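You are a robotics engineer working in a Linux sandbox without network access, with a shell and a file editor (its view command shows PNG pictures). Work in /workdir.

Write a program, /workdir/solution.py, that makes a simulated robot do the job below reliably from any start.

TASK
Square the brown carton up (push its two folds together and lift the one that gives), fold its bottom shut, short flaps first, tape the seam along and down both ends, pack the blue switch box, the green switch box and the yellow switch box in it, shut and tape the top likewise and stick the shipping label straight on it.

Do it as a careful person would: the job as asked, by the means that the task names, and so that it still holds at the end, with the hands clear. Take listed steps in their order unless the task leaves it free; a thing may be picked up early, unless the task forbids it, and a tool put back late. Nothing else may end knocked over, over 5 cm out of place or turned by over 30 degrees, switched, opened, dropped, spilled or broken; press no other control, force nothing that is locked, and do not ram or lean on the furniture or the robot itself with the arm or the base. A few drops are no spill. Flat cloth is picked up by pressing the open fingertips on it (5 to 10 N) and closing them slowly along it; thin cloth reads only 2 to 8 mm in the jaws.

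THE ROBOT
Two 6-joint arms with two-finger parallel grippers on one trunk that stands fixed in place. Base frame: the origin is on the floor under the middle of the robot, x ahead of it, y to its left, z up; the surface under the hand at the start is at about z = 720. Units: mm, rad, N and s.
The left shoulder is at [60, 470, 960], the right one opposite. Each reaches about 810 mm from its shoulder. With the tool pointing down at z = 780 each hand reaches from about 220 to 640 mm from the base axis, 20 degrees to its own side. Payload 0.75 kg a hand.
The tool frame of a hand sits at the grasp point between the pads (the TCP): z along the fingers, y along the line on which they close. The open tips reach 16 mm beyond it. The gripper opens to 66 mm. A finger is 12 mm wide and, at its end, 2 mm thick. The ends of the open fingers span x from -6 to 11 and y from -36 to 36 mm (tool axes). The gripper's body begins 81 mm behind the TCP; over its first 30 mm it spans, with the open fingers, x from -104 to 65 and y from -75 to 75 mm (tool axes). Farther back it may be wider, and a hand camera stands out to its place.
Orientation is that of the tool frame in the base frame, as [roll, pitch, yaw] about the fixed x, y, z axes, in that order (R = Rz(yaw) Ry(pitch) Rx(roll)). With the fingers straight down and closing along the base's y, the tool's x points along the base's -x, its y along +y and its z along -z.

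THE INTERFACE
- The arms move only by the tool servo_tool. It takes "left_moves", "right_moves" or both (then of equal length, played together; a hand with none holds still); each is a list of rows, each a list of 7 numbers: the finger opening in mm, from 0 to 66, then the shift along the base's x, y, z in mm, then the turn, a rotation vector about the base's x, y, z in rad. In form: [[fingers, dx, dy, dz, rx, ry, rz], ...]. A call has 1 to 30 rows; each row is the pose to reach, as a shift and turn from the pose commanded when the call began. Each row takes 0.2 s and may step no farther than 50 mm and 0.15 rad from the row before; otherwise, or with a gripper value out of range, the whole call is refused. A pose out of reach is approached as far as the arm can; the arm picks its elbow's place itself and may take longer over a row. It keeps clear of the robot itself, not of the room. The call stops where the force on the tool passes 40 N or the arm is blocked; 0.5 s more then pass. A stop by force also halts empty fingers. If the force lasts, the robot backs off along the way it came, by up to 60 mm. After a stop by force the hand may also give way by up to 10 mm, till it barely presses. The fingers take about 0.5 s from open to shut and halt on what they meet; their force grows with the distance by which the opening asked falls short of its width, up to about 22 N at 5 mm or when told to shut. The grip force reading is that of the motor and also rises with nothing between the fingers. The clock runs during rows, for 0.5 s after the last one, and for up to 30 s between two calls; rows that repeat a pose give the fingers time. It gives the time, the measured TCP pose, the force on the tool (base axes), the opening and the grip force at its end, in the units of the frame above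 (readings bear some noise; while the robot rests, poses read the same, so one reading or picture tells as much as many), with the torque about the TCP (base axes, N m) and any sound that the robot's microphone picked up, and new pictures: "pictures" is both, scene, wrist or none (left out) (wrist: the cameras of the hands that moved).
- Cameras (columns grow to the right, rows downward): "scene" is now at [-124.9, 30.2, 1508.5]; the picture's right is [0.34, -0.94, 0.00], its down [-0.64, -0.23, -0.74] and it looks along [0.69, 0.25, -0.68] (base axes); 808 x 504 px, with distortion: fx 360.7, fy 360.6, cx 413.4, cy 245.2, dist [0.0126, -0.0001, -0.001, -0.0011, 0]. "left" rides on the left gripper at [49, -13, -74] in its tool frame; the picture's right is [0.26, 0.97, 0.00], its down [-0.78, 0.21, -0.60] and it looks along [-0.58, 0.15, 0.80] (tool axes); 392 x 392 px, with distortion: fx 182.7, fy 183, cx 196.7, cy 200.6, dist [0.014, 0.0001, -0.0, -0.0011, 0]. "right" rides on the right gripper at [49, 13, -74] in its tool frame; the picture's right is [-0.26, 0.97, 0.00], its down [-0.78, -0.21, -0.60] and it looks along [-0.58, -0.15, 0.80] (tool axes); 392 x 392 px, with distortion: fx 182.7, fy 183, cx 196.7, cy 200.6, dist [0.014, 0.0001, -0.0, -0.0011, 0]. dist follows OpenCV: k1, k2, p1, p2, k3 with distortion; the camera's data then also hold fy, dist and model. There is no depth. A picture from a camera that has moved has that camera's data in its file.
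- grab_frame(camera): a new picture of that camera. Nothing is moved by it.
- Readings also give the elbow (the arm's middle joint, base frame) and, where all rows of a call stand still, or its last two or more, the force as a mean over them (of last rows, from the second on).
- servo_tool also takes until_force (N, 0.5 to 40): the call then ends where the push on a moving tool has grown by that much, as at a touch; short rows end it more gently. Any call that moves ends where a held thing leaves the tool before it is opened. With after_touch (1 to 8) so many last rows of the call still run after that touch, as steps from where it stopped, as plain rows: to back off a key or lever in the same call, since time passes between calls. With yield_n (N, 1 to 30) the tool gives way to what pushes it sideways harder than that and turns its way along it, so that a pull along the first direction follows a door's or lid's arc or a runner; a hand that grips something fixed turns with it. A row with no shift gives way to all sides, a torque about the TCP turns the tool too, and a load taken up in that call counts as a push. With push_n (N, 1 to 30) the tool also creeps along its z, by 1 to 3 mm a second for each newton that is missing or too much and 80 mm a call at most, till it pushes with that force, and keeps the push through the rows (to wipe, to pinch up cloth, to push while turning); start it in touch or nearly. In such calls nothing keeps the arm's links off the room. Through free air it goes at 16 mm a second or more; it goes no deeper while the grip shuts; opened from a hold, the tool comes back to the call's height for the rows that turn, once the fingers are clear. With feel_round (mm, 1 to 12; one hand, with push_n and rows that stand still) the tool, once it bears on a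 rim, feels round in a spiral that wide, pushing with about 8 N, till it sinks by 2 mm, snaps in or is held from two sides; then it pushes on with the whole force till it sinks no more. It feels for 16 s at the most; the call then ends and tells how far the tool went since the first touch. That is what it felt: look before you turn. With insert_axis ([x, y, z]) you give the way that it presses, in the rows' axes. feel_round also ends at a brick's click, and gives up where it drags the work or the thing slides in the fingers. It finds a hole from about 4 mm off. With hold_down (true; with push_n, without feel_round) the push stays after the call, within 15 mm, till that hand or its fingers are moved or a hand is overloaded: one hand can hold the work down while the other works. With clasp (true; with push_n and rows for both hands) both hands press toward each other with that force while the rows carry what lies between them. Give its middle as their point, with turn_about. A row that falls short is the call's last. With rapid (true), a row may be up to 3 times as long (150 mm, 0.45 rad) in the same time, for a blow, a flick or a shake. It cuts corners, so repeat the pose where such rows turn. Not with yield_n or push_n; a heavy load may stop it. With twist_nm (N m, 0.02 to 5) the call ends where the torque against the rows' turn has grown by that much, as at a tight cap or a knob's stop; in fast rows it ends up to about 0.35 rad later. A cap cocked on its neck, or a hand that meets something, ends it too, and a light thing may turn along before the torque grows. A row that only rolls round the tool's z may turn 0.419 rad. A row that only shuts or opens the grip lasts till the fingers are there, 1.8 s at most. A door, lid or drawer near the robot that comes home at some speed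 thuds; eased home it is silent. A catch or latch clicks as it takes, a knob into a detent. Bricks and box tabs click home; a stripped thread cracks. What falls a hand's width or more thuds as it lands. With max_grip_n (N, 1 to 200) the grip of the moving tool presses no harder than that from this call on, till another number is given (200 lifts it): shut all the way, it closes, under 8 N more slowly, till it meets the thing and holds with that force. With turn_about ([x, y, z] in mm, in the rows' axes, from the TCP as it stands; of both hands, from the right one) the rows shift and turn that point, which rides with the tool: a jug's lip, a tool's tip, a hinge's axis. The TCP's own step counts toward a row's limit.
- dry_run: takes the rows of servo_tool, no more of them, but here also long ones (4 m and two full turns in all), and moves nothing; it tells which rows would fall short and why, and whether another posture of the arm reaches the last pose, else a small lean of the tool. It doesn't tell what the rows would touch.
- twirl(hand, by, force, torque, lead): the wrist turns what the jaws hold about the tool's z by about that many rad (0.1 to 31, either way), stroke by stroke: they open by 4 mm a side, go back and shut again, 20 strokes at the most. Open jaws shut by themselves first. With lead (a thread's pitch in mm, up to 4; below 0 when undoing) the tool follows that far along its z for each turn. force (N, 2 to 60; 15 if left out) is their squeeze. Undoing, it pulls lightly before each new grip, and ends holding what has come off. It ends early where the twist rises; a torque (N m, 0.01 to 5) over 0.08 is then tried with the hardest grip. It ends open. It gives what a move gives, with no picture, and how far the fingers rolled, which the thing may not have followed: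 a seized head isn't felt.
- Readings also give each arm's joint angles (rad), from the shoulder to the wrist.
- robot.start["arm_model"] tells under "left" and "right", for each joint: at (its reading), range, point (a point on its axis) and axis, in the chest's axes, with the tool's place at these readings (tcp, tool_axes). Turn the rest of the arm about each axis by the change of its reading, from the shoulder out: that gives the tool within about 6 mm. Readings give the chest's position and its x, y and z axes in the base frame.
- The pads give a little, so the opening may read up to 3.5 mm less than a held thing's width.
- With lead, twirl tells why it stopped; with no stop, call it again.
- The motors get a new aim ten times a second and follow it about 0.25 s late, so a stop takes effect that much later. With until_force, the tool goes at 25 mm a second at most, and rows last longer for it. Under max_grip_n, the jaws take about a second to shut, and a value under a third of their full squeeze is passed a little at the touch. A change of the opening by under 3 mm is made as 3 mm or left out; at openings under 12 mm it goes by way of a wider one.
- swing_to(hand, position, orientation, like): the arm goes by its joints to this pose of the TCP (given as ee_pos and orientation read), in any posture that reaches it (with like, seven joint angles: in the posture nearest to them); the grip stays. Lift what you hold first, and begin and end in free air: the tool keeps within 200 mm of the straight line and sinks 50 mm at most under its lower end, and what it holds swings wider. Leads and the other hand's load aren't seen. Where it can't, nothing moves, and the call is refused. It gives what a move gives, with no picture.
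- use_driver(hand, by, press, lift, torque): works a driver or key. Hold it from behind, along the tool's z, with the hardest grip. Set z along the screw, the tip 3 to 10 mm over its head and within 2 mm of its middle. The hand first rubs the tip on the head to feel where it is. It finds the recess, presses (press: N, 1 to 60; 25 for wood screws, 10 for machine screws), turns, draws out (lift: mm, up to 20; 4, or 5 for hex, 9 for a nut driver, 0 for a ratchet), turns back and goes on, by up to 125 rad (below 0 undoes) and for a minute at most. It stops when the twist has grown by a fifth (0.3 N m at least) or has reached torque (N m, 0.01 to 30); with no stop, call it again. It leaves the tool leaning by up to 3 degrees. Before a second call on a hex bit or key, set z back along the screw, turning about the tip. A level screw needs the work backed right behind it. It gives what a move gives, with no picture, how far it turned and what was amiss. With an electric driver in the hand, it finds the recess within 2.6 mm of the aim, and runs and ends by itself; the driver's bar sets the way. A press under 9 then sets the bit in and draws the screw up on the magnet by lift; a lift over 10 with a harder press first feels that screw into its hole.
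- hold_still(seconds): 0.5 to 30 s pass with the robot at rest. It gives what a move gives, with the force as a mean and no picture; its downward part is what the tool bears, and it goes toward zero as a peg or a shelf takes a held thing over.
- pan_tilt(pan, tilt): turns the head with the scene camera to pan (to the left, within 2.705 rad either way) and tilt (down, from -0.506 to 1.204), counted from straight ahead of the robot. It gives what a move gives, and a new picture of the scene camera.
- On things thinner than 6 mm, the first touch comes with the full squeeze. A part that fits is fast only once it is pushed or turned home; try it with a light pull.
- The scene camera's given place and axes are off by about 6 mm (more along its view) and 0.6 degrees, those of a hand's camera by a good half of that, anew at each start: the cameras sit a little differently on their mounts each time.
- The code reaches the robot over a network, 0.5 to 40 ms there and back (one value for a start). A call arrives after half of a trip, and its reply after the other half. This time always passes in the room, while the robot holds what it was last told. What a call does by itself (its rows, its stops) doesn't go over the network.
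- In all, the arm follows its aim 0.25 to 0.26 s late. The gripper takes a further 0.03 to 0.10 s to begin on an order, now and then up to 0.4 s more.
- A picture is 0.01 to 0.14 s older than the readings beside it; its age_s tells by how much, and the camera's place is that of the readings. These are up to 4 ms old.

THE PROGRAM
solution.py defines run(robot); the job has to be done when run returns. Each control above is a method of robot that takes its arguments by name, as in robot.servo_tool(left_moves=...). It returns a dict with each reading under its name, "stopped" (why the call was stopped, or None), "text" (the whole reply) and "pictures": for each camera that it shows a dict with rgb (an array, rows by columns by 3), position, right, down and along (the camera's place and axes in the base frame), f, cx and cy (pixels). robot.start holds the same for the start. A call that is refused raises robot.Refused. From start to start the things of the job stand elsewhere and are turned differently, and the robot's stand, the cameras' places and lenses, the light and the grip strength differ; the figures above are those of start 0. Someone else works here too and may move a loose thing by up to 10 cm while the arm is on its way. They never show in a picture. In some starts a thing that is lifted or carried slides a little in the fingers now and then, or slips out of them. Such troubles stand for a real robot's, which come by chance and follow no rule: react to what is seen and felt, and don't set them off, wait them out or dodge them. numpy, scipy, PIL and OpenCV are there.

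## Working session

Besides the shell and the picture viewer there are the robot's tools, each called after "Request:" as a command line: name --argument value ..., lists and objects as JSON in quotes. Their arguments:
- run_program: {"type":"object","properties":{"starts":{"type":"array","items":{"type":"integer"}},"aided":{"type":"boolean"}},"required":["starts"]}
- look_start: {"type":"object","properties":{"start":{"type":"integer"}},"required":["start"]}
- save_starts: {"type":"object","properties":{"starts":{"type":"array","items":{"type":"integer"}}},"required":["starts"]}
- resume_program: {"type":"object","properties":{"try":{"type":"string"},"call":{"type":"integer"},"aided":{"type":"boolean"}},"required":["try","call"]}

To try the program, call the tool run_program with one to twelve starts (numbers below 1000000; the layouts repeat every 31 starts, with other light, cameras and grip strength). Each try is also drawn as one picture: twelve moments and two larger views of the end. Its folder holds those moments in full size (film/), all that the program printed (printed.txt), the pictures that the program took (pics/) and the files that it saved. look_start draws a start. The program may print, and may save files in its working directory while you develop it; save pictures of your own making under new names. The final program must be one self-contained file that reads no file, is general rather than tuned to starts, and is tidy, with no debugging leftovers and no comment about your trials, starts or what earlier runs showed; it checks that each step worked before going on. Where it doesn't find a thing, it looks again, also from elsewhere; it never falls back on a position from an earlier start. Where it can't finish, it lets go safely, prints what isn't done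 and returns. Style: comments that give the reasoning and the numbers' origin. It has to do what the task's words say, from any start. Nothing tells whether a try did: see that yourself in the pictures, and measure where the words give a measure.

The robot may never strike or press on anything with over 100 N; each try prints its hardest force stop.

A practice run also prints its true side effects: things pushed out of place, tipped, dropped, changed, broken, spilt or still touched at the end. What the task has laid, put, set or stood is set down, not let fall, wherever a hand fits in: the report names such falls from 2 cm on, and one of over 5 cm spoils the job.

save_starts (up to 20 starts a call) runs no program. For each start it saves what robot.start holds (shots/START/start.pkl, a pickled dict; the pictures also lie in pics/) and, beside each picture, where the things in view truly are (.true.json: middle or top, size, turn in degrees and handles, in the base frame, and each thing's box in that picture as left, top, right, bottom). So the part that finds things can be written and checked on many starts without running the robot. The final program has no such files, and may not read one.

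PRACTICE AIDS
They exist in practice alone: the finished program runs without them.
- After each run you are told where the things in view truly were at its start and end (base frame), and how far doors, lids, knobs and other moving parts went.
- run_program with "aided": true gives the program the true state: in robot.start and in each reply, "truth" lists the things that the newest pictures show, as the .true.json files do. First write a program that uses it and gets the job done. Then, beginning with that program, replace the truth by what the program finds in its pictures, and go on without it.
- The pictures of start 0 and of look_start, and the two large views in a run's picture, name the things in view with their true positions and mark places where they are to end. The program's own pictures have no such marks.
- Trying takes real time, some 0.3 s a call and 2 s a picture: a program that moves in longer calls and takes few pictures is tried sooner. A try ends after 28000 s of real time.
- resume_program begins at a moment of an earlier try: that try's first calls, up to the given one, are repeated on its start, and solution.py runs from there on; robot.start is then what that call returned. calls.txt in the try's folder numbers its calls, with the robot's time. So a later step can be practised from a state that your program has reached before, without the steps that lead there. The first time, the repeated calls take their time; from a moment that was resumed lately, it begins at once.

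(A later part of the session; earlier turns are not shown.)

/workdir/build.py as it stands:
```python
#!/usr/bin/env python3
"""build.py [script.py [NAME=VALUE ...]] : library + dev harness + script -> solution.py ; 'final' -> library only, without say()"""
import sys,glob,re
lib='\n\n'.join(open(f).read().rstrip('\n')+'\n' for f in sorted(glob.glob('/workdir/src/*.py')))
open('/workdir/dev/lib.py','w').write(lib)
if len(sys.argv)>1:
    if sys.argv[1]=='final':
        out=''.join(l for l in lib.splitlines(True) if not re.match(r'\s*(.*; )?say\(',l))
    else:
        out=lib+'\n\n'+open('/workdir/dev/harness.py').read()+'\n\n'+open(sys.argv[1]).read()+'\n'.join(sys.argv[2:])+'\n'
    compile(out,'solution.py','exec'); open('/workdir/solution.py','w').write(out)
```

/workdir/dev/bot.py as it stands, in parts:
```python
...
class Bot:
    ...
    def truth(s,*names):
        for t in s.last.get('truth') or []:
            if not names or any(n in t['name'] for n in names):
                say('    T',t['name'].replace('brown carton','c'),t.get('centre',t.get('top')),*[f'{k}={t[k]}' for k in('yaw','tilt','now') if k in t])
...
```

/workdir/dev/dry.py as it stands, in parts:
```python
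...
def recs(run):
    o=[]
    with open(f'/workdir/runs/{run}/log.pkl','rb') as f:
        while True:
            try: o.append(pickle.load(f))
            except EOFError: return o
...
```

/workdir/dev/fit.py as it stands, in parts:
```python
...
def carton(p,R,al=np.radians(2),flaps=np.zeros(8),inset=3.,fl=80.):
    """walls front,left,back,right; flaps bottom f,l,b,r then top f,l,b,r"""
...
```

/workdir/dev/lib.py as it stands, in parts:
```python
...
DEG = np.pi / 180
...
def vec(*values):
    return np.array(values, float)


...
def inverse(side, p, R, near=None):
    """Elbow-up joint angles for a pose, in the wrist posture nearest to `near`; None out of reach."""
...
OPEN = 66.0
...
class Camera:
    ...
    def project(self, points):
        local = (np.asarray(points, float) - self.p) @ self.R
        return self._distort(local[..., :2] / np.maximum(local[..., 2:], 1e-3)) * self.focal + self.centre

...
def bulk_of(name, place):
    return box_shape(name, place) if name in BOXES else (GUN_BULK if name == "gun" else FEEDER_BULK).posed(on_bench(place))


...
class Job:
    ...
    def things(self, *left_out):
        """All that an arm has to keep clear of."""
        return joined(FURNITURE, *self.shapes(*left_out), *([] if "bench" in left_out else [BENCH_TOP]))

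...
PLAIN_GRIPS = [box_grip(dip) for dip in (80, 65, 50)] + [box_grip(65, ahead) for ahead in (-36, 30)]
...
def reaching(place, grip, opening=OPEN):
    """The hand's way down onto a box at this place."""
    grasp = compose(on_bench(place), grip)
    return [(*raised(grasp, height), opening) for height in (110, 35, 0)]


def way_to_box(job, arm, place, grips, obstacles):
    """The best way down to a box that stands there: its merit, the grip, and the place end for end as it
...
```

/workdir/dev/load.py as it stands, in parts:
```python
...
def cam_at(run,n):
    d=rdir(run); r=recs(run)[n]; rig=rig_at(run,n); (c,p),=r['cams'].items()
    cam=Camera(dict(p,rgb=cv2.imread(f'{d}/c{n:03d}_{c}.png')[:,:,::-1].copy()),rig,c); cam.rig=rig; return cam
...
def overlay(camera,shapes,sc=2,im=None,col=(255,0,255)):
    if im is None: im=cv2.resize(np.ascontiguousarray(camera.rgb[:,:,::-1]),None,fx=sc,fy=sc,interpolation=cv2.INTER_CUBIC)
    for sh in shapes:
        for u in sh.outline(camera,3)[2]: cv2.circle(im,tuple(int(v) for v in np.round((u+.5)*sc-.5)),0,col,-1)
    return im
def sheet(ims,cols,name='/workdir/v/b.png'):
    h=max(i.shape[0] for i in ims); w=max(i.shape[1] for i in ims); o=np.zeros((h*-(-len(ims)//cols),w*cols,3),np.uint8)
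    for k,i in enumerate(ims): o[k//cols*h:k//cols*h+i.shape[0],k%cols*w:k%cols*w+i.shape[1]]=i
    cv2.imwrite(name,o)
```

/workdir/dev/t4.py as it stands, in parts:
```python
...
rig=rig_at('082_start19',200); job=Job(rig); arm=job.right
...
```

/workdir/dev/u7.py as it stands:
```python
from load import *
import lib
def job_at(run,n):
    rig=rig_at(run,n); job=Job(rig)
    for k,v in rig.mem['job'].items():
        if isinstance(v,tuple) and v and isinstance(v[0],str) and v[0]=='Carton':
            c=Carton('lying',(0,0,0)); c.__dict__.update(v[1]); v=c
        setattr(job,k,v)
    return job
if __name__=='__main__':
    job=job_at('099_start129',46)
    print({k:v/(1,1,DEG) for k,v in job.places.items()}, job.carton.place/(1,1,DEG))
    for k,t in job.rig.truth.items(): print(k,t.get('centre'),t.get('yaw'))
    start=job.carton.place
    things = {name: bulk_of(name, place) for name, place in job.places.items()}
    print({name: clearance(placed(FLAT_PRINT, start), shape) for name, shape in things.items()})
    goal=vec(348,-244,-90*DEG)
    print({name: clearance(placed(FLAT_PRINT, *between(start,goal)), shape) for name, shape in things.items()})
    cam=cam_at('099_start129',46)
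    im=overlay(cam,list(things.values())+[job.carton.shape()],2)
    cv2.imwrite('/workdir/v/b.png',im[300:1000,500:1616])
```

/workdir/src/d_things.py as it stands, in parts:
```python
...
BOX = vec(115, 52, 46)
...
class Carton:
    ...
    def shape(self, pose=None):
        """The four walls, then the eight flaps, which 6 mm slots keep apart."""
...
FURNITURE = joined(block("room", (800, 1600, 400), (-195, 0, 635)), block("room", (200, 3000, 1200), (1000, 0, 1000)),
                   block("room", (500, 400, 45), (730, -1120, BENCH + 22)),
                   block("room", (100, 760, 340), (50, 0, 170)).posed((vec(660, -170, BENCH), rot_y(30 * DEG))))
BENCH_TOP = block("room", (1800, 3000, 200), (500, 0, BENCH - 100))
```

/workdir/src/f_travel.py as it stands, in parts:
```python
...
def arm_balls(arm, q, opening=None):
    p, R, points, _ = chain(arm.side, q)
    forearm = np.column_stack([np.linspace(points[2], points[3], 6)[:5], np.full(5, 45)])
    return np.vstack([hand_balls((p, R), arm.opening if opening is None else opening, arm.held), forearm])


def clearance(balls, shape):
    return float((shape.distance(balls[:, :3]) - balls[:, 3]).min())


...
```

```bash
cd /workdir && python3 build.py && cat > dev/u8.py <<'EOF'
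from u7 import *
run='099_start135'
job=job_at(run,360)
print({k:v/(1,1,DEG) for k,v in job.places.items()}, job.carton.place/(1,1,DEG))
for k,t in job.rig.truth.items(): print(k,t.get('centre'),t.get('yaw'))
ims=[]
for n in (358,360):
    cam=cam_at(run,n); ims.append(overlay(cam,[bulk_of(k,v) for k,v in job.places.items()],2))
sheet(ims,2)
for grip in PLAIN_GRIPS:
  for arm in (job.right,job.left):
    m,g,s=way_to_box(job,arm,job.places['yellow'],[grip],job.things('yellow'))
    print(arm.side,grip[0],round(m,1),s/(1,1,DEG))
print(recs(run)[361]['reading']['text'][:900])
EOF
cd dev && python3 u8.py; cd ..; sed -n 403,424p runs/099_start135/log.txt | cut -c1-200
```

```text
{'yellow': array([485.8,  93.6,  97. ]), 'label': array([580.5, 136.9, -15.9]), 'gun': array([ 634.1, -475.5,   13.4])} [ 404.2 -184.8  -69.9]
c [476.0, -166.0, 772.0] -71.0
blue [379.0, -109.0, 750.0] -162.0
c inside None -71.0
green [439.0, -265.0, 750.0] -163.0
yellow [484.0, 89.0, 743.0] -83.0
shipping label [582.0, 130.0, 795.0] -108.0
c front top flap [477.0, -166.0, 864.0] None
c back top flap [321.0, -216.0, 864.0] None
label feeder [607.0, 122.0, 757.0] -108.0
c left top flap [362.0, -86.0, 860.0] None
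c right top flap [436.0, -297.0, 860.0] None
c back wall [321.0, -216.0, 772.0] None
c left wall [362.0, -86.0, 772.0] None
c right wall [435.0, -297.0, 772.0] None
c front bottom flap [438.0, -179.0, 722.0] None
c back bottom flap [359.0, -203.0, 722.0] None
right [-0.3  0.  43.2] -inf [485.8  93.6  97. ]
left [-0.3  0.  43.2] -4.7 [485.8  93.6 277. ]
right [-4.5  0.  42.6] -inf [485.8  93.6  97. ]
left [-4.5  0.  42.6] -0.9 [485.8  93.6 277. ]
right [-8.4  0.  40.9] -inf [485.8  93.6  97. ]
left [-8.4  0.  40.9] 2.1 [485.8  93.6 277. ]
right [-40.5   0.   42.6] -inf [485.8  93.6  97. ]
left [-40.5   0.   42.6] 10.0 [485.8  93.6 277. ]
right [25.5  0.  42.6] -inf [485.8  93.6  97. ]
left [25.5  0.  42.6] -8.1 [485.8  93.6 277. ]
   shift yellow [485.8  93.6  97. ] ('left', array([340. ,  20. , 240.3]))
   T#358 91 b 90 ? 90 ? t -2 0 1 -0 @ 398 -191 772 y-71 t90 
   box yellow [486.6  92.9 277.4] 1.0
#359 t_box.take_box L 481 127 784 e -1 -2 2 a0 F 2 -1 2 w66 |  
   T#360 91 b 90 ? 90 ? t -2 0 1 -0 @ 398 -191 772 y-71 t90 
   box yellow [486.6  94.1 277.5] 1.0
#361 t_box.take_box L 482 126 777 e 0 0 0 a0 F -1 2 6 w65 |  stopped in row 4 (left hand): the force on the tool passed its limit at 54 N (the readings
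   TROUBLE a hand was stopped (stopped in row 4 (left hand): the force on the tool passed its limit at 54 N (the readings are from after the stop); the commanded pose is now the measured one)
#362 ithdraw.let_go R 403 -184 935 e -0 1 2 a0 F 2 1 -1 w66 |  
#363 epeat.withdraw R 406 -183 956 e 1 1 8 a1 F 1 1 -1 w66 |  
#364 epeat.withdraw R 408 -183 971 e 1 1 8 a1 F 1 -0 -2 w66 |  
#365 epeat.withdraw R 411 -182 991 e 2 1 8 a1 F -4 -3 -2 w66 |  
#367 ithdraw.let_go L 483 126 782 e 1 0 5 a1 F 1 -1 -2 w66 |  
#368 epeat.withdraw L 484 125 836 e 2 -1 13 a1 F 0 1 -2 w66 |  
#369 epeat.withdraw L 485 125 880 e 3 -1 12 a1 F -0 0 -2 w66 |  
#370 epeat.withdraw L 484 126 939 e 2 -0 12 a2 F -0 0 -2 w66 |  
   T#374 91 b ? ? ? ? t ? ? 1 -0 @ ? y-71 t90 
   gun? [ 632. -472.   12.] 0.58
   T#375 91 b ? ? ? ? t ? ? 1 -0 @ ? y-71 t90 
     found upright [ 404.2 -185.1  -69.9] corner 90 flaps [ 0. 12.  1.  1.] share 0.88
   T#377 91 b 90 90 90 ? t -2 0 1 -0 @ 398 -191 772 y-71 t90 
   inside blue [-81.   9.  27.]Traceback (most recent call last):
  File "/workdir/dev/u8.py", line 14, in <module>
    print(recs(run)[361]['reading']['text'][:900])
          ~~~~~~~~~~~~~~~~~~~~~~~~~^^^^^^^^
KeyError: 'text'
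```

View /workdir/v/b.png

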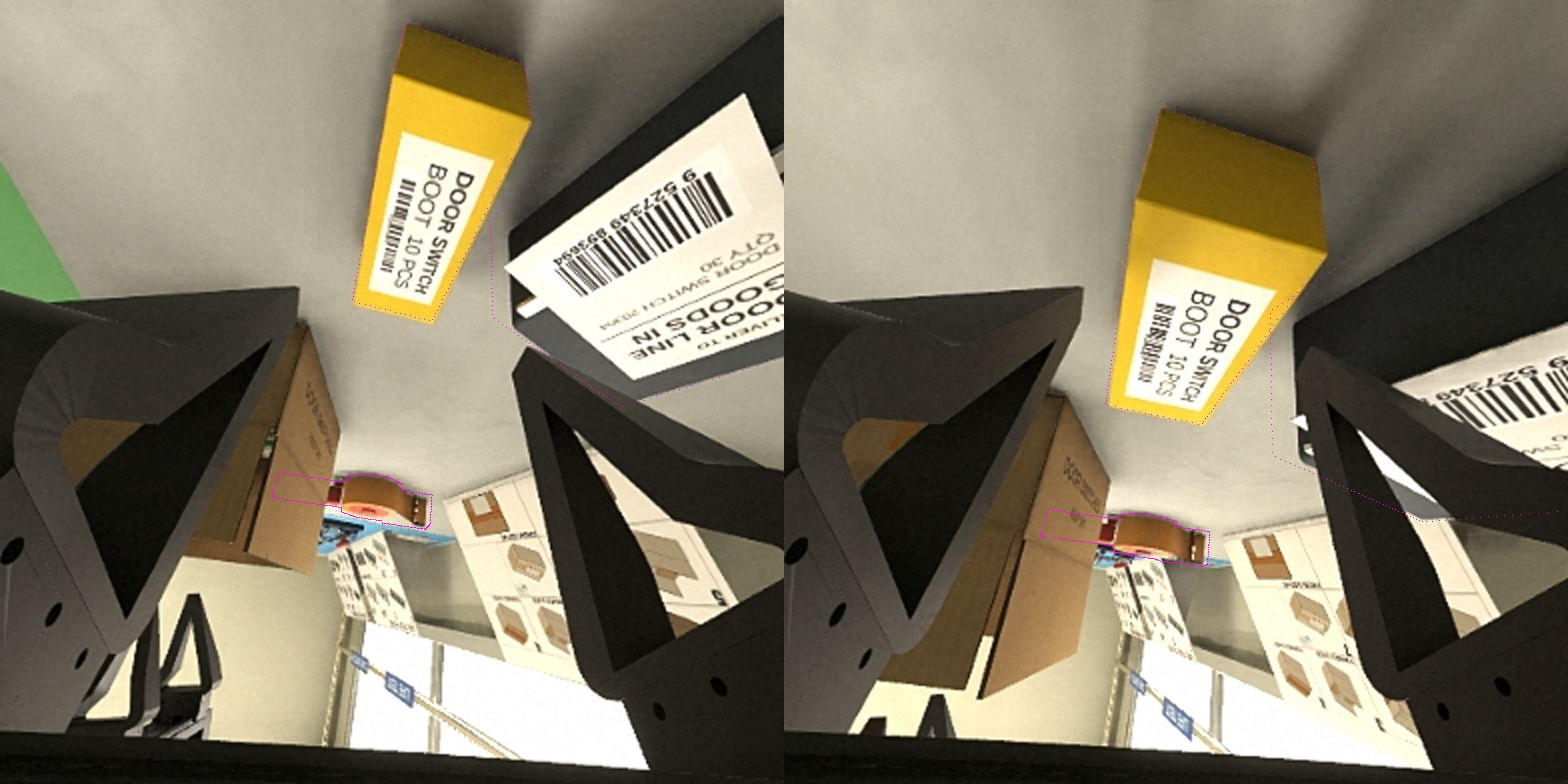

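```bash
cd /workdir && cat > dev/u8.py <<'EOF'
from u7 import *
run='099_start135'
job=job_at(run,360)
arm=job.left
place=vec(486.6,94.1,277.5*DEG)
for op in (BOX[1],58,OPEN):
    pose=reaching(place,PLAIN_GRIPS[3],op)[-1]
    q=inverse('left',*pose[:2]); balls=arm_balls(arm,q,op)
    for name,sh in (('label',bulk_of('label',job.places['label'])),('furn',FURNITURE),('carton',job.carton.shape()),('bench',BENCH_TOP)):
        c=[clearance(b[None],sh) for b in balls]; i=int(np.argmin(c))
        print(op,name,round(c[i],1),balls[i],(balls[i,:3]-pose[0])@pose[1])
print(q, pose[0])
for n in (359,361): print({k:v for k,v in recs(run)[n]['reading'].items() if k.startswith('left') or k in('stopped','sound')})
EOF
cd dev && python3 u8.py; cd ..; cat src/f_travel.py | sed -n 1,60p; grep -n -A12 "def feeder_shape\|def bulk_of\|^FEEDER\|^LABEL" src/d_things.py | head -70; ls runs/099_start135/ | grep -v "^c[0-9]\|^state"; ls runs/099_start135/film
```

```text
52.0 label 11.7 [520.6 149.8 812.9  20. ] [-12.  41. -50.]
52.0 furn 140.2 [515.9 147.3 782.9  17. ] [ -1.  36. -22.]
52.0 carton 129.6 [485.2 104.5 911.2  36. ] [ -90.    0. -122.]
52.0 bench 25.3 [507.3 135.7 751.3   6. ] [ 3. 26. 11.]
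58 label 9.5 [523.6 150.2 812.9  20. ] [-12.  44. -50.]
58 furn 137.5 [518.9 147.7 782.9  17. ] [ -1.  39. -22.]
58 carton 129.6 [485.2 104.5 911.2  36. ] [ -90.    0. -122.]
58 bench 25.3 [510.3 136.1 751.3   6. ] [ 3. 29. 11.]
66.0 label 6.6 [522.9 148.2 782.9  17. ] [ -1.  43. -22.]
66.0 furn 133.9 [522.9 148.2 782.9  17. ] [ -1.  43. -22.]
66.0 carton 129.6 [485.2 104.5 911.2  36. ] [ -90.    0. -122.]
66.0 bench 25.3 [514.3 136.6 751.3   6. ] [ 3. 33. 11.]
[ 0.6  0.8  1.5  0.6  0.7 -1.3] [481.3 134.2 762.6]
{'stopped': None, 'left_ee_pos': [480.0, 127.2, 799.2], 'left_orientation': [3.134, 0.449, 1.679], 'left_ft_force': [1.5, -0.7, 1.5], 'left_ft_torque': [0.05, 0.05, -0.05], 'left_grip_width': 66.0, 'left_gripper_force': 0.1, 'left_joint angles': [0.56, 0.696, 0.0, 1.489, 0.524, 0.733, -1.255], 'left_elbow': [262.0, 342.9, 1152.0], "left joints allow a turn about the tool's z of": [1.745, -4.189]}
{'stopped': 'stopped in row 4 (left hand): the force on the tool passed its limit at 54 N (the readings are from after the stop); the commanded pose is now the measured one', 'left_ee_pos': [480.7, 127.2, 792.1], 'left_orientation': [3.126, 0.468, 1.665], 'left_ft_force': [-1.2, 2.1, 5.9], 'left_ft_torque': [-0.03, -0.21, 0.12], 'left_grip_width': 65.0, 'left_gripper_force': 0.1, 'left_joint angles': [0.555, 0.707, 0.0, 1.501, 0.567, 0.707, -1.314], 'left_elbow': [263.9, 343.1, 1149.1], "left joints allow a turn about the tool's z of": [1.745, -4.363]}
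# ----------------------------------------------------------------------------------------------
# Getting about without touching anything.  An arm is a set of balls.
# ----------------------------------------------------------------------------------------------
PARKED = vec(-0.35, -0.45, 1.95, 0, 1.45, 0)       # drawn back and turned out, off the head's view
MARGIN = 25.0                                      # a swinging arm is up to 15 mm off its way
# Tool x, y, z and radius, from side views of a hand: wrist, motor, mount, rail, camera.
HAND_BALLS = np.array([(0, 0, -195, 42), (0, 0, -155, 42), (-12, 0, -115, 40), (-55, 0, -128, 26), (-90, 0, -122, 36),
                       *[(0, y, -87, 27) for y in (-58, -30, 0, 30, 58)], (52, 0, -87, 22)], float)
FINGER_BALLS = np.array([(3, 0, 11, 6), (1, 5, -3, 11), (-1, 10, -22, 17), (-12, 15, -50, 20), (12, 15, -50, 20)], float)


def moved(balls, pose):
    return np.column_stack([pose[0] + balls[:, :3] @ pose[1].T, balls[:, 3]])


def placed(balls, *places):
    return np.vstack([moved(balls, on_bench(place)) for place in places])


def hand_balls(pose, opening, held=()):
    finger = FINGER_BALLS + (0, opening / 2, 0, 0)
    return moved(np.vstack([HAND_BALLS, finger, finger * (1, -1, 1, 1), *held]), pose)


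def arm_balls(arm, q, opening=None):
    p, R, points, _ = chain(arm.side, q)
    forearm = np.column_stack([np.linspace(points[2], points[3], 6)[:5], np.full(5, 45)])
    return np.vstack([hand_balls((p, R), arm.opening if opening is None else opening, arm.held), forearm])


def clearance(balls, shape):
    return float((shape.distance(balls[:, :3]) - balls[:, 3]).min())


def gap_between(a, b):
    return float((np.linalg.norm(a[:, None, :3] - b[None, :, :3], axis=-1) - a[:, None, 3] - b[None, :, 3]).min())


def hand_at(point, R, opening=None, local=TIP):
    """The pose, and opening if any, that brings this point of the tool to that point."""
    pose = (np.asarray(point, float) - R @ local, R)
    return pose if opening is None else (*pose, opening)


def raised(pose, by):
    """The pose shifted by a vector, or upward by a number."""
    return (pose[0] + (by * Z if np.isscalar(by) else by), *pose[1:])


def route(arm, goal, obstacles):
    """Postures that lead to the goal by clear swings: the shortest way through a few that lie
    above its two ends, or that have the arm drawn up."""
    other = next(a for a in arm.rig.arms if a is not arm)
    other_balls = arm_balls(other, other.goal)

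    def room(q):
        balls = arm_balls(arm, q)
        return min(clearance(balls, obstacles), gap_between(balls, other_balls))

    nodes = [arm.goal, goal]
10:LABEL, FEEDER_TOP = vec(114, 76, 0.3), BENCH + 75
11-
12-
13-def on_bench(place, height=0.0):
14-    """The pose of a place at this height over the bench."""
15-    return vec(place[0], place[1], BENCH + height), rot_z(place[2])
16-
17-
18-class Carton:
19-    """The carton as last seen.  Its frame lies in its middle: x toward the right (short) wall, y
20-    toward the back (long) wall, z toward the flaps to be shut next.  It is "lying" on its front
21-    wall, "inverted" on its open top flaps, or "upright" on its shut bottom.  Flap angles count
22-    inward from in line with the wall: the upper four, then the lower four."""
--
107:LABEL_SHAPE = block("white", LABEL, (0, 0, FEEDER_TOP - BENCH))
108:FEEDER_BULK = block("feeder", (122, 122, 75), (26, 0, 37.5))
109-
110-# The robot's own table, and the nearest that the wall, the next workplace's things and the
111-# backward-leaning instruction board stand.
112-FURNITURE = joined(block("room", (800, 1600, 400), (-195, 0, 635)), block("room", (200, 3000, 1200), (1000, 0, 1000)),
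113-                   block("room", (500, 400, 45), (730, -1120, BENCH + 22)),
114-                   block("room", (100, 760, 340), (50, 0, 170)).posed((vec(660, -170, BENCH), rot_y(30 * DEG))))
115-BENCH_TOP = block("room", (1800, 3000, 200), (500, 0, BENCH - 100))
calls.txt
film
film.png
idx.txt
log.pkl
log.txt
pics
printed.txt
solution.py
00_0s.png
01_159s.png
02_490s.png
03_609s.png
04_672s.png
05_852s.png
06_914s.png
07_1008s.png
08_1069s.png
09_1131s.png
10_1226s.png
11_1264s.png
```

```bash
cd /workdir && cat > dev/u8.py <<'EOF'
from u7 import *
run='099_start135'
job=job_at(run,360)
arm=job.left
ims=[]
for n in (360,381):
    cam=cam_at(run,n); a=cam.rig.left
    im=overlay(cam,[bulk_of(k,v) for k,v in job.places.items()],4)
    p,R=a.pose
    for pt in [(x,y,16) for x in (-6,11) for y in (-36,-33,33,36)]:
        u=cam.project(p+R@vec(*pt)); cv2.circle(im,tuple(int(v) for v in np.round((u+.5)*4-.5)),3,(0,255,0),-1)
    ims.append(im[150:1100,450:1400])
sheet(ims,2)
t=job.rig.truth['label feeder']; print(t)
print(job.rig.truth['shipping label'])
EOF
cd dev && python3 u8.py; cd ..; sed -n 1,12p src/d_things.py; sed -n 85,115p src/d_things.py
```

```text
{'name': 'label feeder', 'centre': [607.0, 122.0, 757.0], 'size': [120.0, 118.0, 75.0], 'yaw': -108.0, 'tilt': 0, 'foot_top_z': [720.0, 795.0], 'n': 360}
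{'name': 'shipping label', 'centre': [582.0, 130.0, 795.0], 'size': [76.0, 114.0, 0.0], 'yaw': -108.0, 'tilt': 0, 'foot_top_z': [794.0, 796.0], 'n': 360}
# ----------------------------------------------------------------------------------------------
# The things of the job, with the sizes measured on them.  A place is (x, y, heading).
# ----------------------------------------------------------------------------------------------
LENGTH, WIDTH, FLAP, CARD = 220.0, 160.0, 80.0, 3.5    # the carton's inside, its flaps, its card
LONG_CREASE, SHORT_CREASE = 51.0, 47.0     # from half height; the long flaps close over the short
FOLDED, SQUARE = 2 * DEG, 90 * DEG         # the angle at a fold; a shut flap has turned by SQUARE too
FRONT, LEFT, BACK, RIGHT = range(4)
BOX = vec(115, 52, 46)
BOXES = ("blue", "green", "yellow")        # in the task's order
LABEL, FEEDER_TOP = vec(114, 76, 0.3), BENCH + 75


        face = Z * np.sin(degrees * DEG) - inward * np.cos(degrees * DEG)
        return p + R @ (middle + direction * along + Z * crease + out * radius + face * (CARD / 2 + off)), R @ face


def box_shape(colour, place, lift=0.0):
    """A box as far as its colour reaches in the pictures."""
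    return block(colour, BOX - (3, 1.4, 0.3)).posed(on_bench(place, BOX[2] / 2 + lift))


def drum(colour, radius, height, centre, sides=16):
    """An upright cylinder, as blocks that make up a polygon."""
    half = np.diag([radius * 0.99, radius * np.tan(np.pi / sides), height / 2])
    return Shape(colour, [centre] * (sides // 2), [rot_z(2 * np.pi * k / sides) @ half for k in range(sides // 2)])


# Tape gun frame: origin on the roll's axis, in the plane of the side that it lies on; x from the
# handle toward the roller, z along the roll's axis.
GUN = (block("red", (126, 19, 26), (-124, -26.3, 30)), drum("red", 36.2, 0.5, (0, 0, 55)), drum("roll", 53, 49, (0, 0, 28.5)))
GUN_BULK = joined(block("gun", (130, 24, 44), (-122, -27, 24)), drum("gun", 53, 58, (0, 0, 29), 8), block("gun", (90, 52, 58), (75, -48, 29)))
ROLLER, ROLLER_RADIUS, GUN_HEIGHT = vec(106, -59, 28), 12.0, 58.0

# The label's frame: its middle, x toward the feeder's back.  The feeder stands 26 mm behind it.
LABEL_SHAPE = block("white", LABEL, (0, 0, FEEDER_TOP - BENCH))
FEEDER_BULK = block("feeder", (122, 122, 75), (26, 0, 37.5))

# The robot's own table, and the nearest that the wall, the next workplace's things and the
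# backward-leaning instruction board stand.
FURNITURE = joined(block("room", (800, 1600, 400), (-195, 0, 635)), block("room", (200, 3000, 1200), (1000, 0, 1000)),
                   block("room", (500, 400, 45), (730, -1120, BENCH + 22)),
                   block("room", (100, 760, 340), (50, 0, 170)).posed((vec(660, -170, BENCH), rot_y(30 * DEG))))
BENCH_TOP = block("room", (1800, 3000, 200), (500, 0, BENCH - 100))
```

View /workdir/v/b.png

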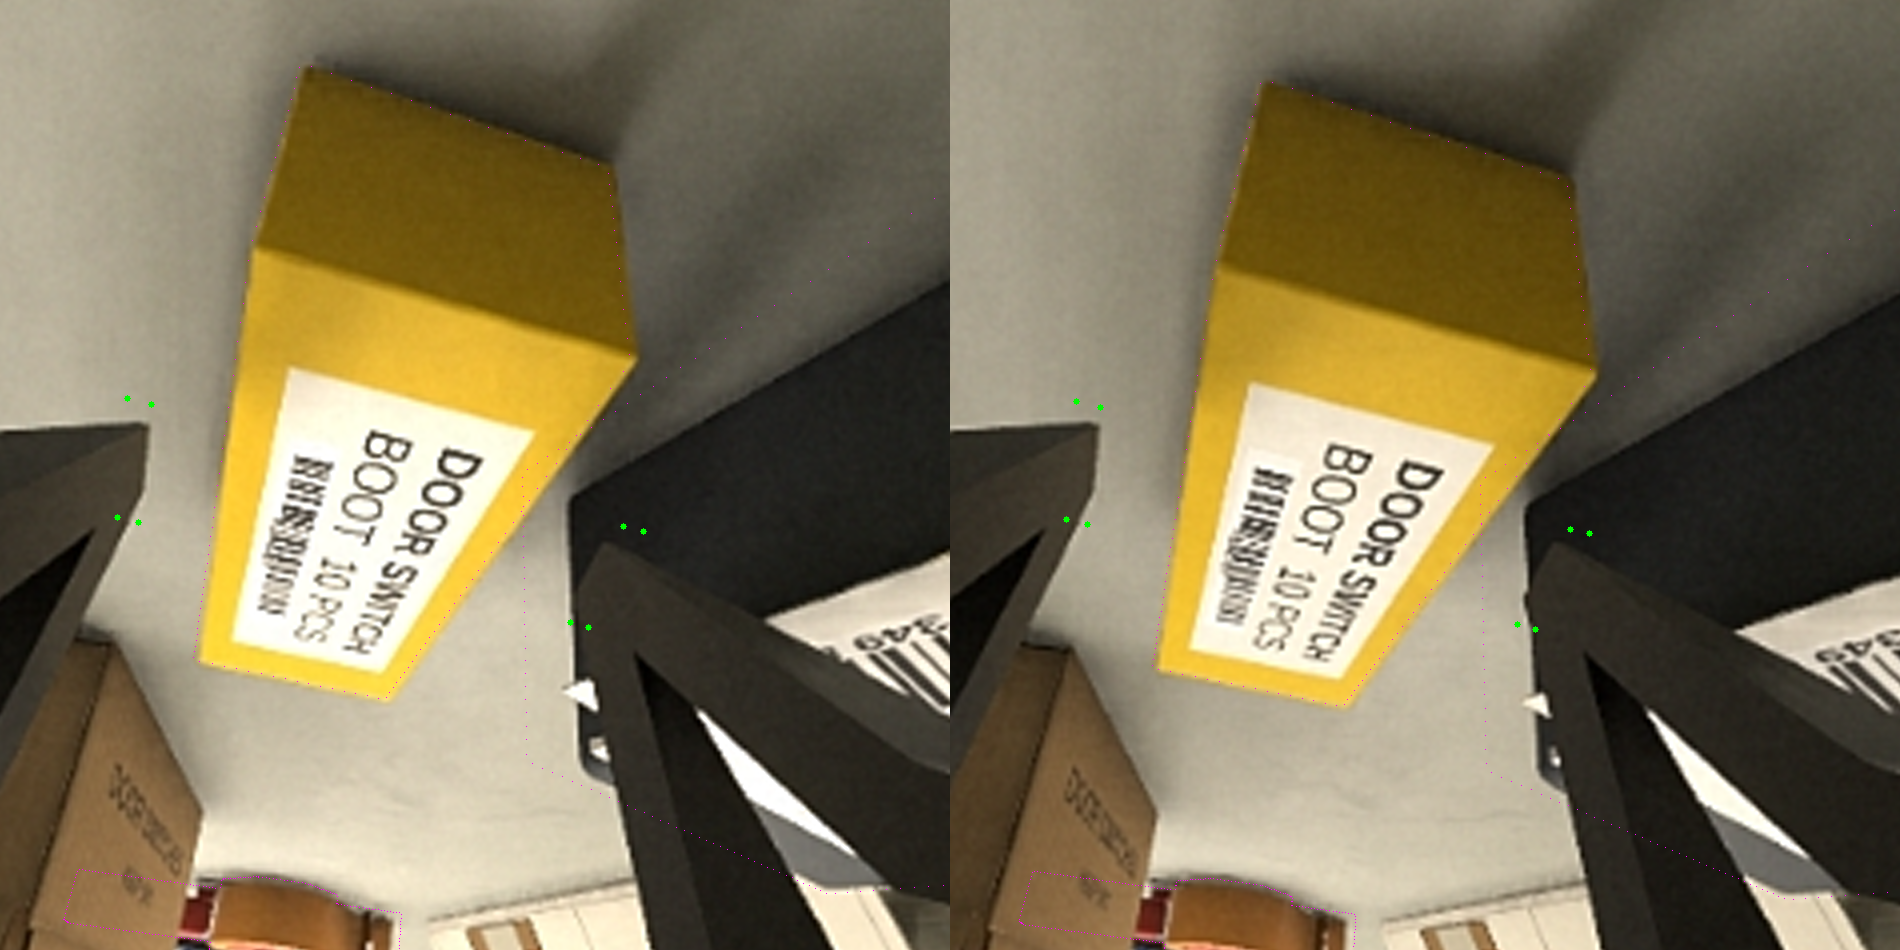

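```bash
cd /workdir && cat src/b_arm.py
```

```text
# The joints are springs with dry friction.  Both were measured from commanded against read
# angles in free air; the link masses (kg) are those that explain the sag.
GIVE = vec(11.5, 5.0, 4.2, 11.0, 6.0, 85.0) * 1e-3     # rad for each N m
STICK = vec(1.5, 3.5, 7.0, 3.5, 3.5, 3.0) * 1e-3       # rad by which a moving joint trails
STICK_PER_NM = vec(0, 2.9, 0, 0, 0, 0) * 1e-3
OPEN = 66.0


class Failed(Exception):
    """A step did not work and cannot be put right."""


class Jammed(Failed):
    """A hand met something that it should not have, or lost what it held."""


class Arm:
    """One arm, in true coordinates: the readings' errors are constant joint offsets, which the
    survey finds, and sag and friction are added to each command beforehand."""

    def __init__(self, rig, side):
        self.rig, self.side = rig, side
        self.offset = np.zeros(6)          # true joint angles less those read
        self.mount = np.zeros(6)           # true camera place less the given one, tool frame
        self.goal = self.read()            # true joint angles last aimed at
        self.sent = forward(side, self.goal)   # the pose that the controller holds
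        self.sense = np.zeros(6)           # which way each joint last moved, -1 to 1
        self.opening = OPEN
        self.unload()

    def unload(self):
        self.point = TIP                   # where the tool pushes, tool frame
        self.load = None                   # (kg, centre in the tool frame) of a held thing
        self.held = ()                     # balls round that thing, tool frame

    def read(self):
        return np.delete(np.array(self.rig.reading[self.side + "_joint angles"], float), 2)

    @property
    def pose(self):
        return forward(self.side, self.read() + self.offset)

    @property
    def target(self):
        return forward(self.side, self.goal)

    @property
    def tip(self):
        p, R = self.pose
        return p + R @ TIP

    @property
    def force(self):
        return np.array(self.rig.reading[self.side + "_ft_force"], float)

    @property
    def width(self):
        return float(self.rig.reading[self.side + "_grip_width"])

    def command(self, q, sense, push):
        """The pose to ask for so that the joints come to q and the tool pushes with `push`."""
        p, R, points, axes = chain(self.side, q)
        weights = [(0.25, 0.3 * points[1] + 0.7 * points[2], 2), (0.33, 0.4 * points[2] + 0.6 * points[3], 3),
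                   (0.48, points[3] + R @ vec(-10, 0, 90), 6)]
        if self.load:
            weights.append((self.load[0], p + R @ self.load[1], 6))
        torque = np.zeros(6)
        for kg, centre, joints in weights:
            torque[:joints] += (np.cross(centre - points, -9.81 * kg * Z) * axes).sum(1)[:joints] / 1000
        pushing = (np.cross(p + R @ self.point - points, push) * axes).sum(1) / 1000
        lead = (STICK + STICK_PER_NM * np.abs(torque)) * sense + GIVE * (pushing - torque)
        return forward(self.side, np.clip(q - self.offset + lead, JOINT_LOW + 0.003, JOINT_HIGH - 0.003))

    def solve(self, p, R, near=None):
        q = inverse(self.side, np.asarray(p, float), R, self.goal if near is None else near)
        if q is None or joint_room(q - self.offset) < 0:
            raise Failed(f"the {self.side} hand cannot reach {np.round(p)}")
        return q

    def plan(self, poses):
        """Joint angles for the first pose, in the wrist posture from which all of them can be
        followed with the most room to spare, and that room."""
        first = inverse(self.side, *poses[0][:2])
        if first is None:
            return None, -1.0
        options = []
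        for start in (first, flipped(first)):
            q, room = start, joint_room(start - self.offset)
            for (p, R, *_), (p2, R2, *_) in zip(poses, poses[1:]):
                turn = to_rotvec(R2 @ R.T)
                count = 1 + int(max(norm(p2 - p) / 15, norm(turn) / 0.06))
                for k in np.arange(1, count + 1) / count:
                    q, before = inverse(self.side, p + (p2 - p) * k, from_rotvec(turn * k) @ R, q), q
                    if q is None:
                        return None, -1.0
                    room = min(room, joint_room(q - self.offset), 0.9 - np.abs(q - before).max())
            options.append((min(room, 0.25) - 0.002 * np.abs(start - self.goal).sum(), start, room))
        return max(options, key=lambda option: option[0])[1:]


class Rig:
    """The robot: both arms, played together, and the cameras."""

    def __init__(self, robot):
        self.robot, self.reading = robot, robot.start
        self.left, self.right = Arm(self, "left"), Arm(self, "right")
        self.arms = (self.left, self.right)
        self.head = np.zeros(6)            # true place of the scene camera less the given one
        self.sounds = []                   # all that the microphone has picked up

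    def call(self, name, **arguments):
        reply = getattr(self.robot, name)(**arguments)
        if "left_joint angles" in reply:
            self.reading = reply
        self.sounds += (reply.get("heard") or "").replace(",", " ").split()
        return reply

    def play(self, rows, push=None, rest=0, **options):
        """Play rows of (joint angles, opening), as many for each arm.  False if the robot stopped."""
        plans = {}
        for arm, steps in rows.items():
            force = np.zeros(3) if push is None else np.asarray(push.get(arm, np.zeros(3)), float)
            q_before, sense, plans[arm] = arm.goal, arm.sense, []
            for q, opening in list(steps) + [steps[-1]] * rest:
                sense = np.clip(sense + (q - q_before) / 0.002, -1, 1)
                plans[arm].append((q, opening, sense, arm.command(q, sense, force)))
                q_before = q
        plans = self._within_step_limits(plans)
        count = len(next(iter(plans.values())))
        for first in range(0, count, 30):
            moves = {arm.side + "_moves": [
                [float(opening), *map(float, p - arm.sent[0]), *map(float, to_rotvec(R @ arm.sent[1].T))]
                for _, opening, _, (p, R) in plan[first:first + 30]] for arm, plan in plans.items()}
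            reply = self.call("servo_tool", **moves, **options)
            stopped = bool(reply["stopped"])
            for arm, plan in plans.items():
                arm.goal, arm.opening, arm.sense, arm.sent = plan[first:first + 30][-1]
                if "out of reach" in reply["text"]:        # the rows have ended at the one that fell short
                    arm.sent = arm.command(arm.read() + arm.offset, arm.sense, np.zeros(3))
                    stopped |= norm(arm.pose[0] - arm.target[0]) > 12
            for arm in self.arms:
                if stopped and arm in plans:
                    arm.goal = arm.read() + arm.offset
                if reply["stopped"]:                       # a stop leaves both arms where they are
                    arm.sent, arm.sense = forward(arm.side, arm.read()), np.zeros(6)
            for arm in self.arms:
                if arm.load and arm.width < 8:
                    arm.unload()
                    raise Jammed(f"the {arm.side} hand has lost what it held")
            if stopped:
                return False
        return True

    @staticmethod
    def _within_step_limits(plans):
        """Split any row that the added corrections made longer than servo_tool allows."""
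        result = {arm: [] for arm in plans}
        before = {arm: arm.sent for arm in plans}
        for row in zip(*plans.values()):
            steps = {arm: (entry[3][0] - before[arm][0], to_rotvec(entry[3][1] @ before[arm][1].T))
                     for arm, entry in zip(plans, row)}
            parts = 1 + int(max(max(norm(d) / 48, norm(v) / 0.14) for d, v in steps.values()))
            for arm, entry in zip(plans, row):
                (p, R), (d, v) = before[arm], steps[arm]
                result[arm] += [(*entry[:3], (p + d * k / parts, from_rotvec(v * k / parts) @ R))
                                for k in range(1, parts + 1)]
                before[arm] = entry[3]
        return result

    def move(self, paths, speed=150.0, **options):
        """Straight lines through poses, or (point, rotation, opening), as many for each arm."""
        rows = {arm: [] for arm in paths}
        now = {arm: (*arm.target, arm.opening, arm.goal) for arm in paths}
        for stage in zip(*paths.values()):
            legs = {arm: (np.asarray(to[0], float) - now[arm][0], to_rotvec(to[1] @ now[arm][1].T))
                    for arm, to in zip(paths, stage)}
            # A row lasts 0.2 s; a turn counts as the way of a point 250 mm from its axis.
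            count = max(1, *(int(np.ceil(max(norm(d), 250 * norm(v)) / (0.2 * speed) - 0.01))
                             for d, v in legs.values()))
            for count in count * np.array([1, 2, 3, 5]):       # a nearly straight wrist whirls, and needs more rows
                postures = {arm: [now[arm][3]] for arm in paths}
                for (arm, (d, v)), k in itertools.product(legs.items(), np.arange(1, count + 1) / count):
                    postures[arm].append(arm.solve(now[arm][0] + d * k, from_rotvec(v * k) @ now[arm][1], postures[arm][-1]))
                if max(np.abs(np.diff(steps, axis=0)).max() for steps in postures.values()) < 0.25:
                    break
            for arm, to in zip(paths, stage):
                opening = to[2] if len(to) > 2 else now[arm][2]
                rows[arm] += [(q, opening) for q in postures[arm][1:]]
                now[arm] = (now[arm][0] + legs[arm][0], to[1], opening, postures[arm][-1])
        return self.play(rows, **options)

    def swing(self, goals, **options):
        """Go by the joints to these angles: the way for large changes of posture."""
        count = 1
        for arm, q in goals.items():
            way = [forward(arm.side, arm.goal + (q - arm.goal) * k / 8) for k in range(9)]
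            count = max(count, *(int(np.ceil(8 * max(norm(b[0] - a[0]) / 42, norm(to_rotvec(b[1] @ a[1].T)) / 0.13)))
                                 for a, b in zip(way, way[1:])), int(np.abs(q - arm.goal).max() / 0.15))
        return self.play({arm: [(arm.goal + (q - arm.goal) * k / count, arm.opening) for k in range(1, count + 1)]
                          for arm, q in goals.items()}, **options)

    def grip(self, arm, opening, **options):
        return self.play({arm: [(arm.goal, opening)]}, **options)

    def resync(self, arm):
        """servo_tool's rows count from a pose that it does not tell; swing_to sets that pose."""
        p, R = arm.command(arm.goal, arm.sense, np.zeros(3))
        self.call("swing_to", hand=arm.side, position=[float(v) for v in p],
                  orientation=[float(v) for v in Rotation.from_matrix(R).as_euler("xyz")],
                  like=[float(v) for v in np.insert(arm.goal - arm.offset, 2, 0)])
        arm.sent = (p, R)

    def look(self, name="scene"):
        """A new picture, with its camera where it truly is."""
        picture = self.call("grab_frame", camera=name)["pictures"][name]
        return Camera(picture, self, name)
```

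```bash
cd /workdir && cat src/g_survey.py; head -8 runs/099_start135/log.txt
```

```text
# ----------------------------------------------------------------------------------------------
# The survey.  The hands are up to 6 degrees and 2 cm from where they read, so each first looks at
# the carton and the boxes from all sides; the errors are those that make all pictures agree.
# ----------------------------------------------------------------------------------------------
HEAD = {"pan": -0.15, "tilt": 0.9}                 # shows all of the bench that the hands reach
# Azimuth from the shoulder's, dip, roll and distance: a set in which no two errors look alike.
VIEWS = ((-50, 50, -80, 440), (50, 70, 80, 340), (-25, 90, 80, 340), (50, 110, 80, 340),
         (25, 110, 0, 260), (-50, 110, -80, 340), (50, 70, 40, 440), (-25, 70, -80, 340))
VIEW_SPOT = {"left": vec(400, 70, BENCH), "right": vec(410, -170, BENCH)}
CAMERA_AT, CAMERA_ALONG = vec(49, 0, -74), vec(-0.58, 0, 0.81)
FINGER_ENDS = np.array([[(x, y, TIP[2]) for x in (-3, 8.5)] for y in (-OPEN / 2, OPEN / 2)])      # their corners
JOINT_SPREAD = vec(1.5, 0.7, 0.7, 2.5, 1.5, 2.5) * DEG
HEAD_SPREAD = np.r_[[6.0] * 3, [0.5 * DEG] * 3]


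def viewing(spot, R, distance):
    """The pose with this rotation whose camera looks at the spot."""
    return spot - R @ (CAMERA_AT + distance * CAMERA_ALONG), R


def find_parts(camera):
    places = {colour: find_box(camera, colour) for colour in BOXES}
    places["carton"] = find_flat_carton(camera)
    return {name: place for name, place in places.items() if place is not None}


def part_shape(name, place):
    return flat_shape(place) if name == "carton" else box_shape(name, place)


def take_views(rig, arm):
    spot, s, views = VIEW_SPOT[arm.side], SIDE[arm.side], []
    for azimuth, dip, roll, distance in VIEWS:
        R = aim(heading(spot - shoulder(arm.side)) / DEG + s * azimuth, dip, s * roll)
        rig.swing({arm: inverse(arm.side, *viewing(spot, R, distance))}, rest=1)
        views.append(rig.look(arm.side))
    rig.swing({arm: PARKED})
    return views


def find_mount(cameras):
    """What is known of a hand's errors before the things are looked at, and how surely.  Where its
    camera sits shows in the open fingers' ends, which alone are dark in all its pictures."""
    light = np.percentile([camera.map("light") for camera in cameras], 85, axis=0).astype(np.float32)
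    dark = cv2.resize(cv2.GaussianBlur(light, (0, 0), 0.5), None, fx=4, fy=4) < 0.5 * np.median(light)
    dark = (np.argwhere(cv2.morphologyEx(dark.astype(np.uint8), cv2.MORPH_OPEN, np.ones((7, 7))))[:, ::-1] + 0.5) / 4 - 0.5
    camera, given = cameras[0], np.mean([camera.in_tool[0] for camera in cameras], 0)

    def ends(shift):
        camera.p, camera.R = given + shift, camera.in_tool[1]
        return camera.project(FINGER_ENDS)

    # Each finger is measured by how far it reaches in directions from inward to forward.
    expected = ends(np.zeros(3)).mean(1)
    across = heading(expected[1] - expected[0])
    ways = [np.array([level(inward + s * turn * DEG)[:2] for turn in (0, 20, 40, 60)]).T for inward, s in ((across, -1), (across + np.pi, 1))]
    fingers = [dark[np.linalg.norm(dark - end, axis=1) < 50] for end in expected]
    shift, spread = np.zeros(3), 4.0
    if min(map(len, fingers)):
        reaches = [(finger @ way).max(0) for finger, way in zip(fingers, ways)]
        fit = least_squares(lambda x: np.ravel([(end @ way).max(0) for end, way in zip(ends(x), ways)]) - np.ravel(reaches), shift)
        say('   mount',fit.x,round(np.abs(fit.fun).max(),1))
        if np.abs(fit.fun).max() < 2:
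            shift, spread = fit.x, 0.4
    return np.r_[np.zeros(6), shift, np.zeros(3)], np.r_[JOINT_SPREAD, [spread] * 3, [0.3 * DEG] * 3]


def calibrate(rig, scene, views, places):
    """Fit the cameras' and joints' errors together with the places of the things."""
    shapes = [part_shape(*item) for item in places.items()]
    priors, spreads = zip(*(find_mount(views[side]) for side in SIDE))
    errors = [Fit(lambda x: [(camera.place(x[6:], x[:6]), shape) for camera in views[side] for shape in shapes],
                  prior, spread, (40, 28, 20, 14, 10), spacing=14).x for side, prior, spread in zip(SIDE, priors, spreads)]

    def everything(x):
        cameras = [scene.place(x[:6])] + [camera.place(x[at + 6:at + 12], x[at:at + 6])
                                          for side, at in (("left", 6), ("right", 18)) for camera in views[side]]
        shapes = [part_shape(name, place) for name, place in zip(places, x[30:].reshape(-1, 3))]
        return [(camera, shape) for camera in cameras for shape in shapes]

    seen = np.concatenate(list(places.values()))
    fit = Fit(everything, np.concatenate([np.zeros(6), *errors, seen]), np.concatenate([HEAD_SPREAD, *spreads, [30, 30, 0.1] * len(places)]),
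              (12, 8, 6, 4, 3), prior=np.concatenate([np.zeros(6), *priors, seen]))
    rig.head = fit.x[:6]
    for arm, error in zip(rig.arms, (fit.x[6:18], fit.x[18:30])):
        arm.goal = arm.goal - arm.offset + error[:6]
        arm.offset, arm.mount = error[:6], error[6:]
    return fit, dict(zip(places, fit.x[30:].reshape(-1, 3)))


def survey(rig):
    for arm in rig.arms:
        rig.resync(arm)
    rig.swing({arm: PARKED for arm in rig.arms})
    rig.call("pan_tilt", **HEAD)
    after = find_parts(rig.look())
    for _ in range(3):
        before, views = after, {arm.side: take_views(rig, arm) for arm in rig.arms}
        scene = rig.look()
        after = find_parts(scene)
        # Only what lay still all the while is of use.
        still = {name: place for name, place in after.items()
                 if name in before and norm(place[:2] - before[name][:2]) < 3}
        if "carton" in still:
            fit, places = calibrate(rig, scene, views, still)
            if fit.share > 0.4:
                say("   survey",round(fit.share,2),fit.x[6:12]/DEG,fit.x[18:24]/DEG)
                return places
    raise Failed("the hands' cameras could not be matched with the head's")
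== STEP 0 finding the things call 0
   mount [-1.7 -3.5 -4.3] 0.4
   mount [-5.1  0.9  3.7] 0.7
   survey 0.54 [-0.2 -0.2  0.1 -1.2  0.4  1.6] [ 0.8 -0.1  0.2 -0.6 -2.9 -1.2]
   T#43 2 b ? ? ? -0 t ? ? 0 ? @ ?  
   gun? [ 628. -472.   12.] 0.58
   T#44 2 b ? ? ? -0 t ? ? 0 ? @ ?  
== STEP 1 squaring the carton up call 44
```

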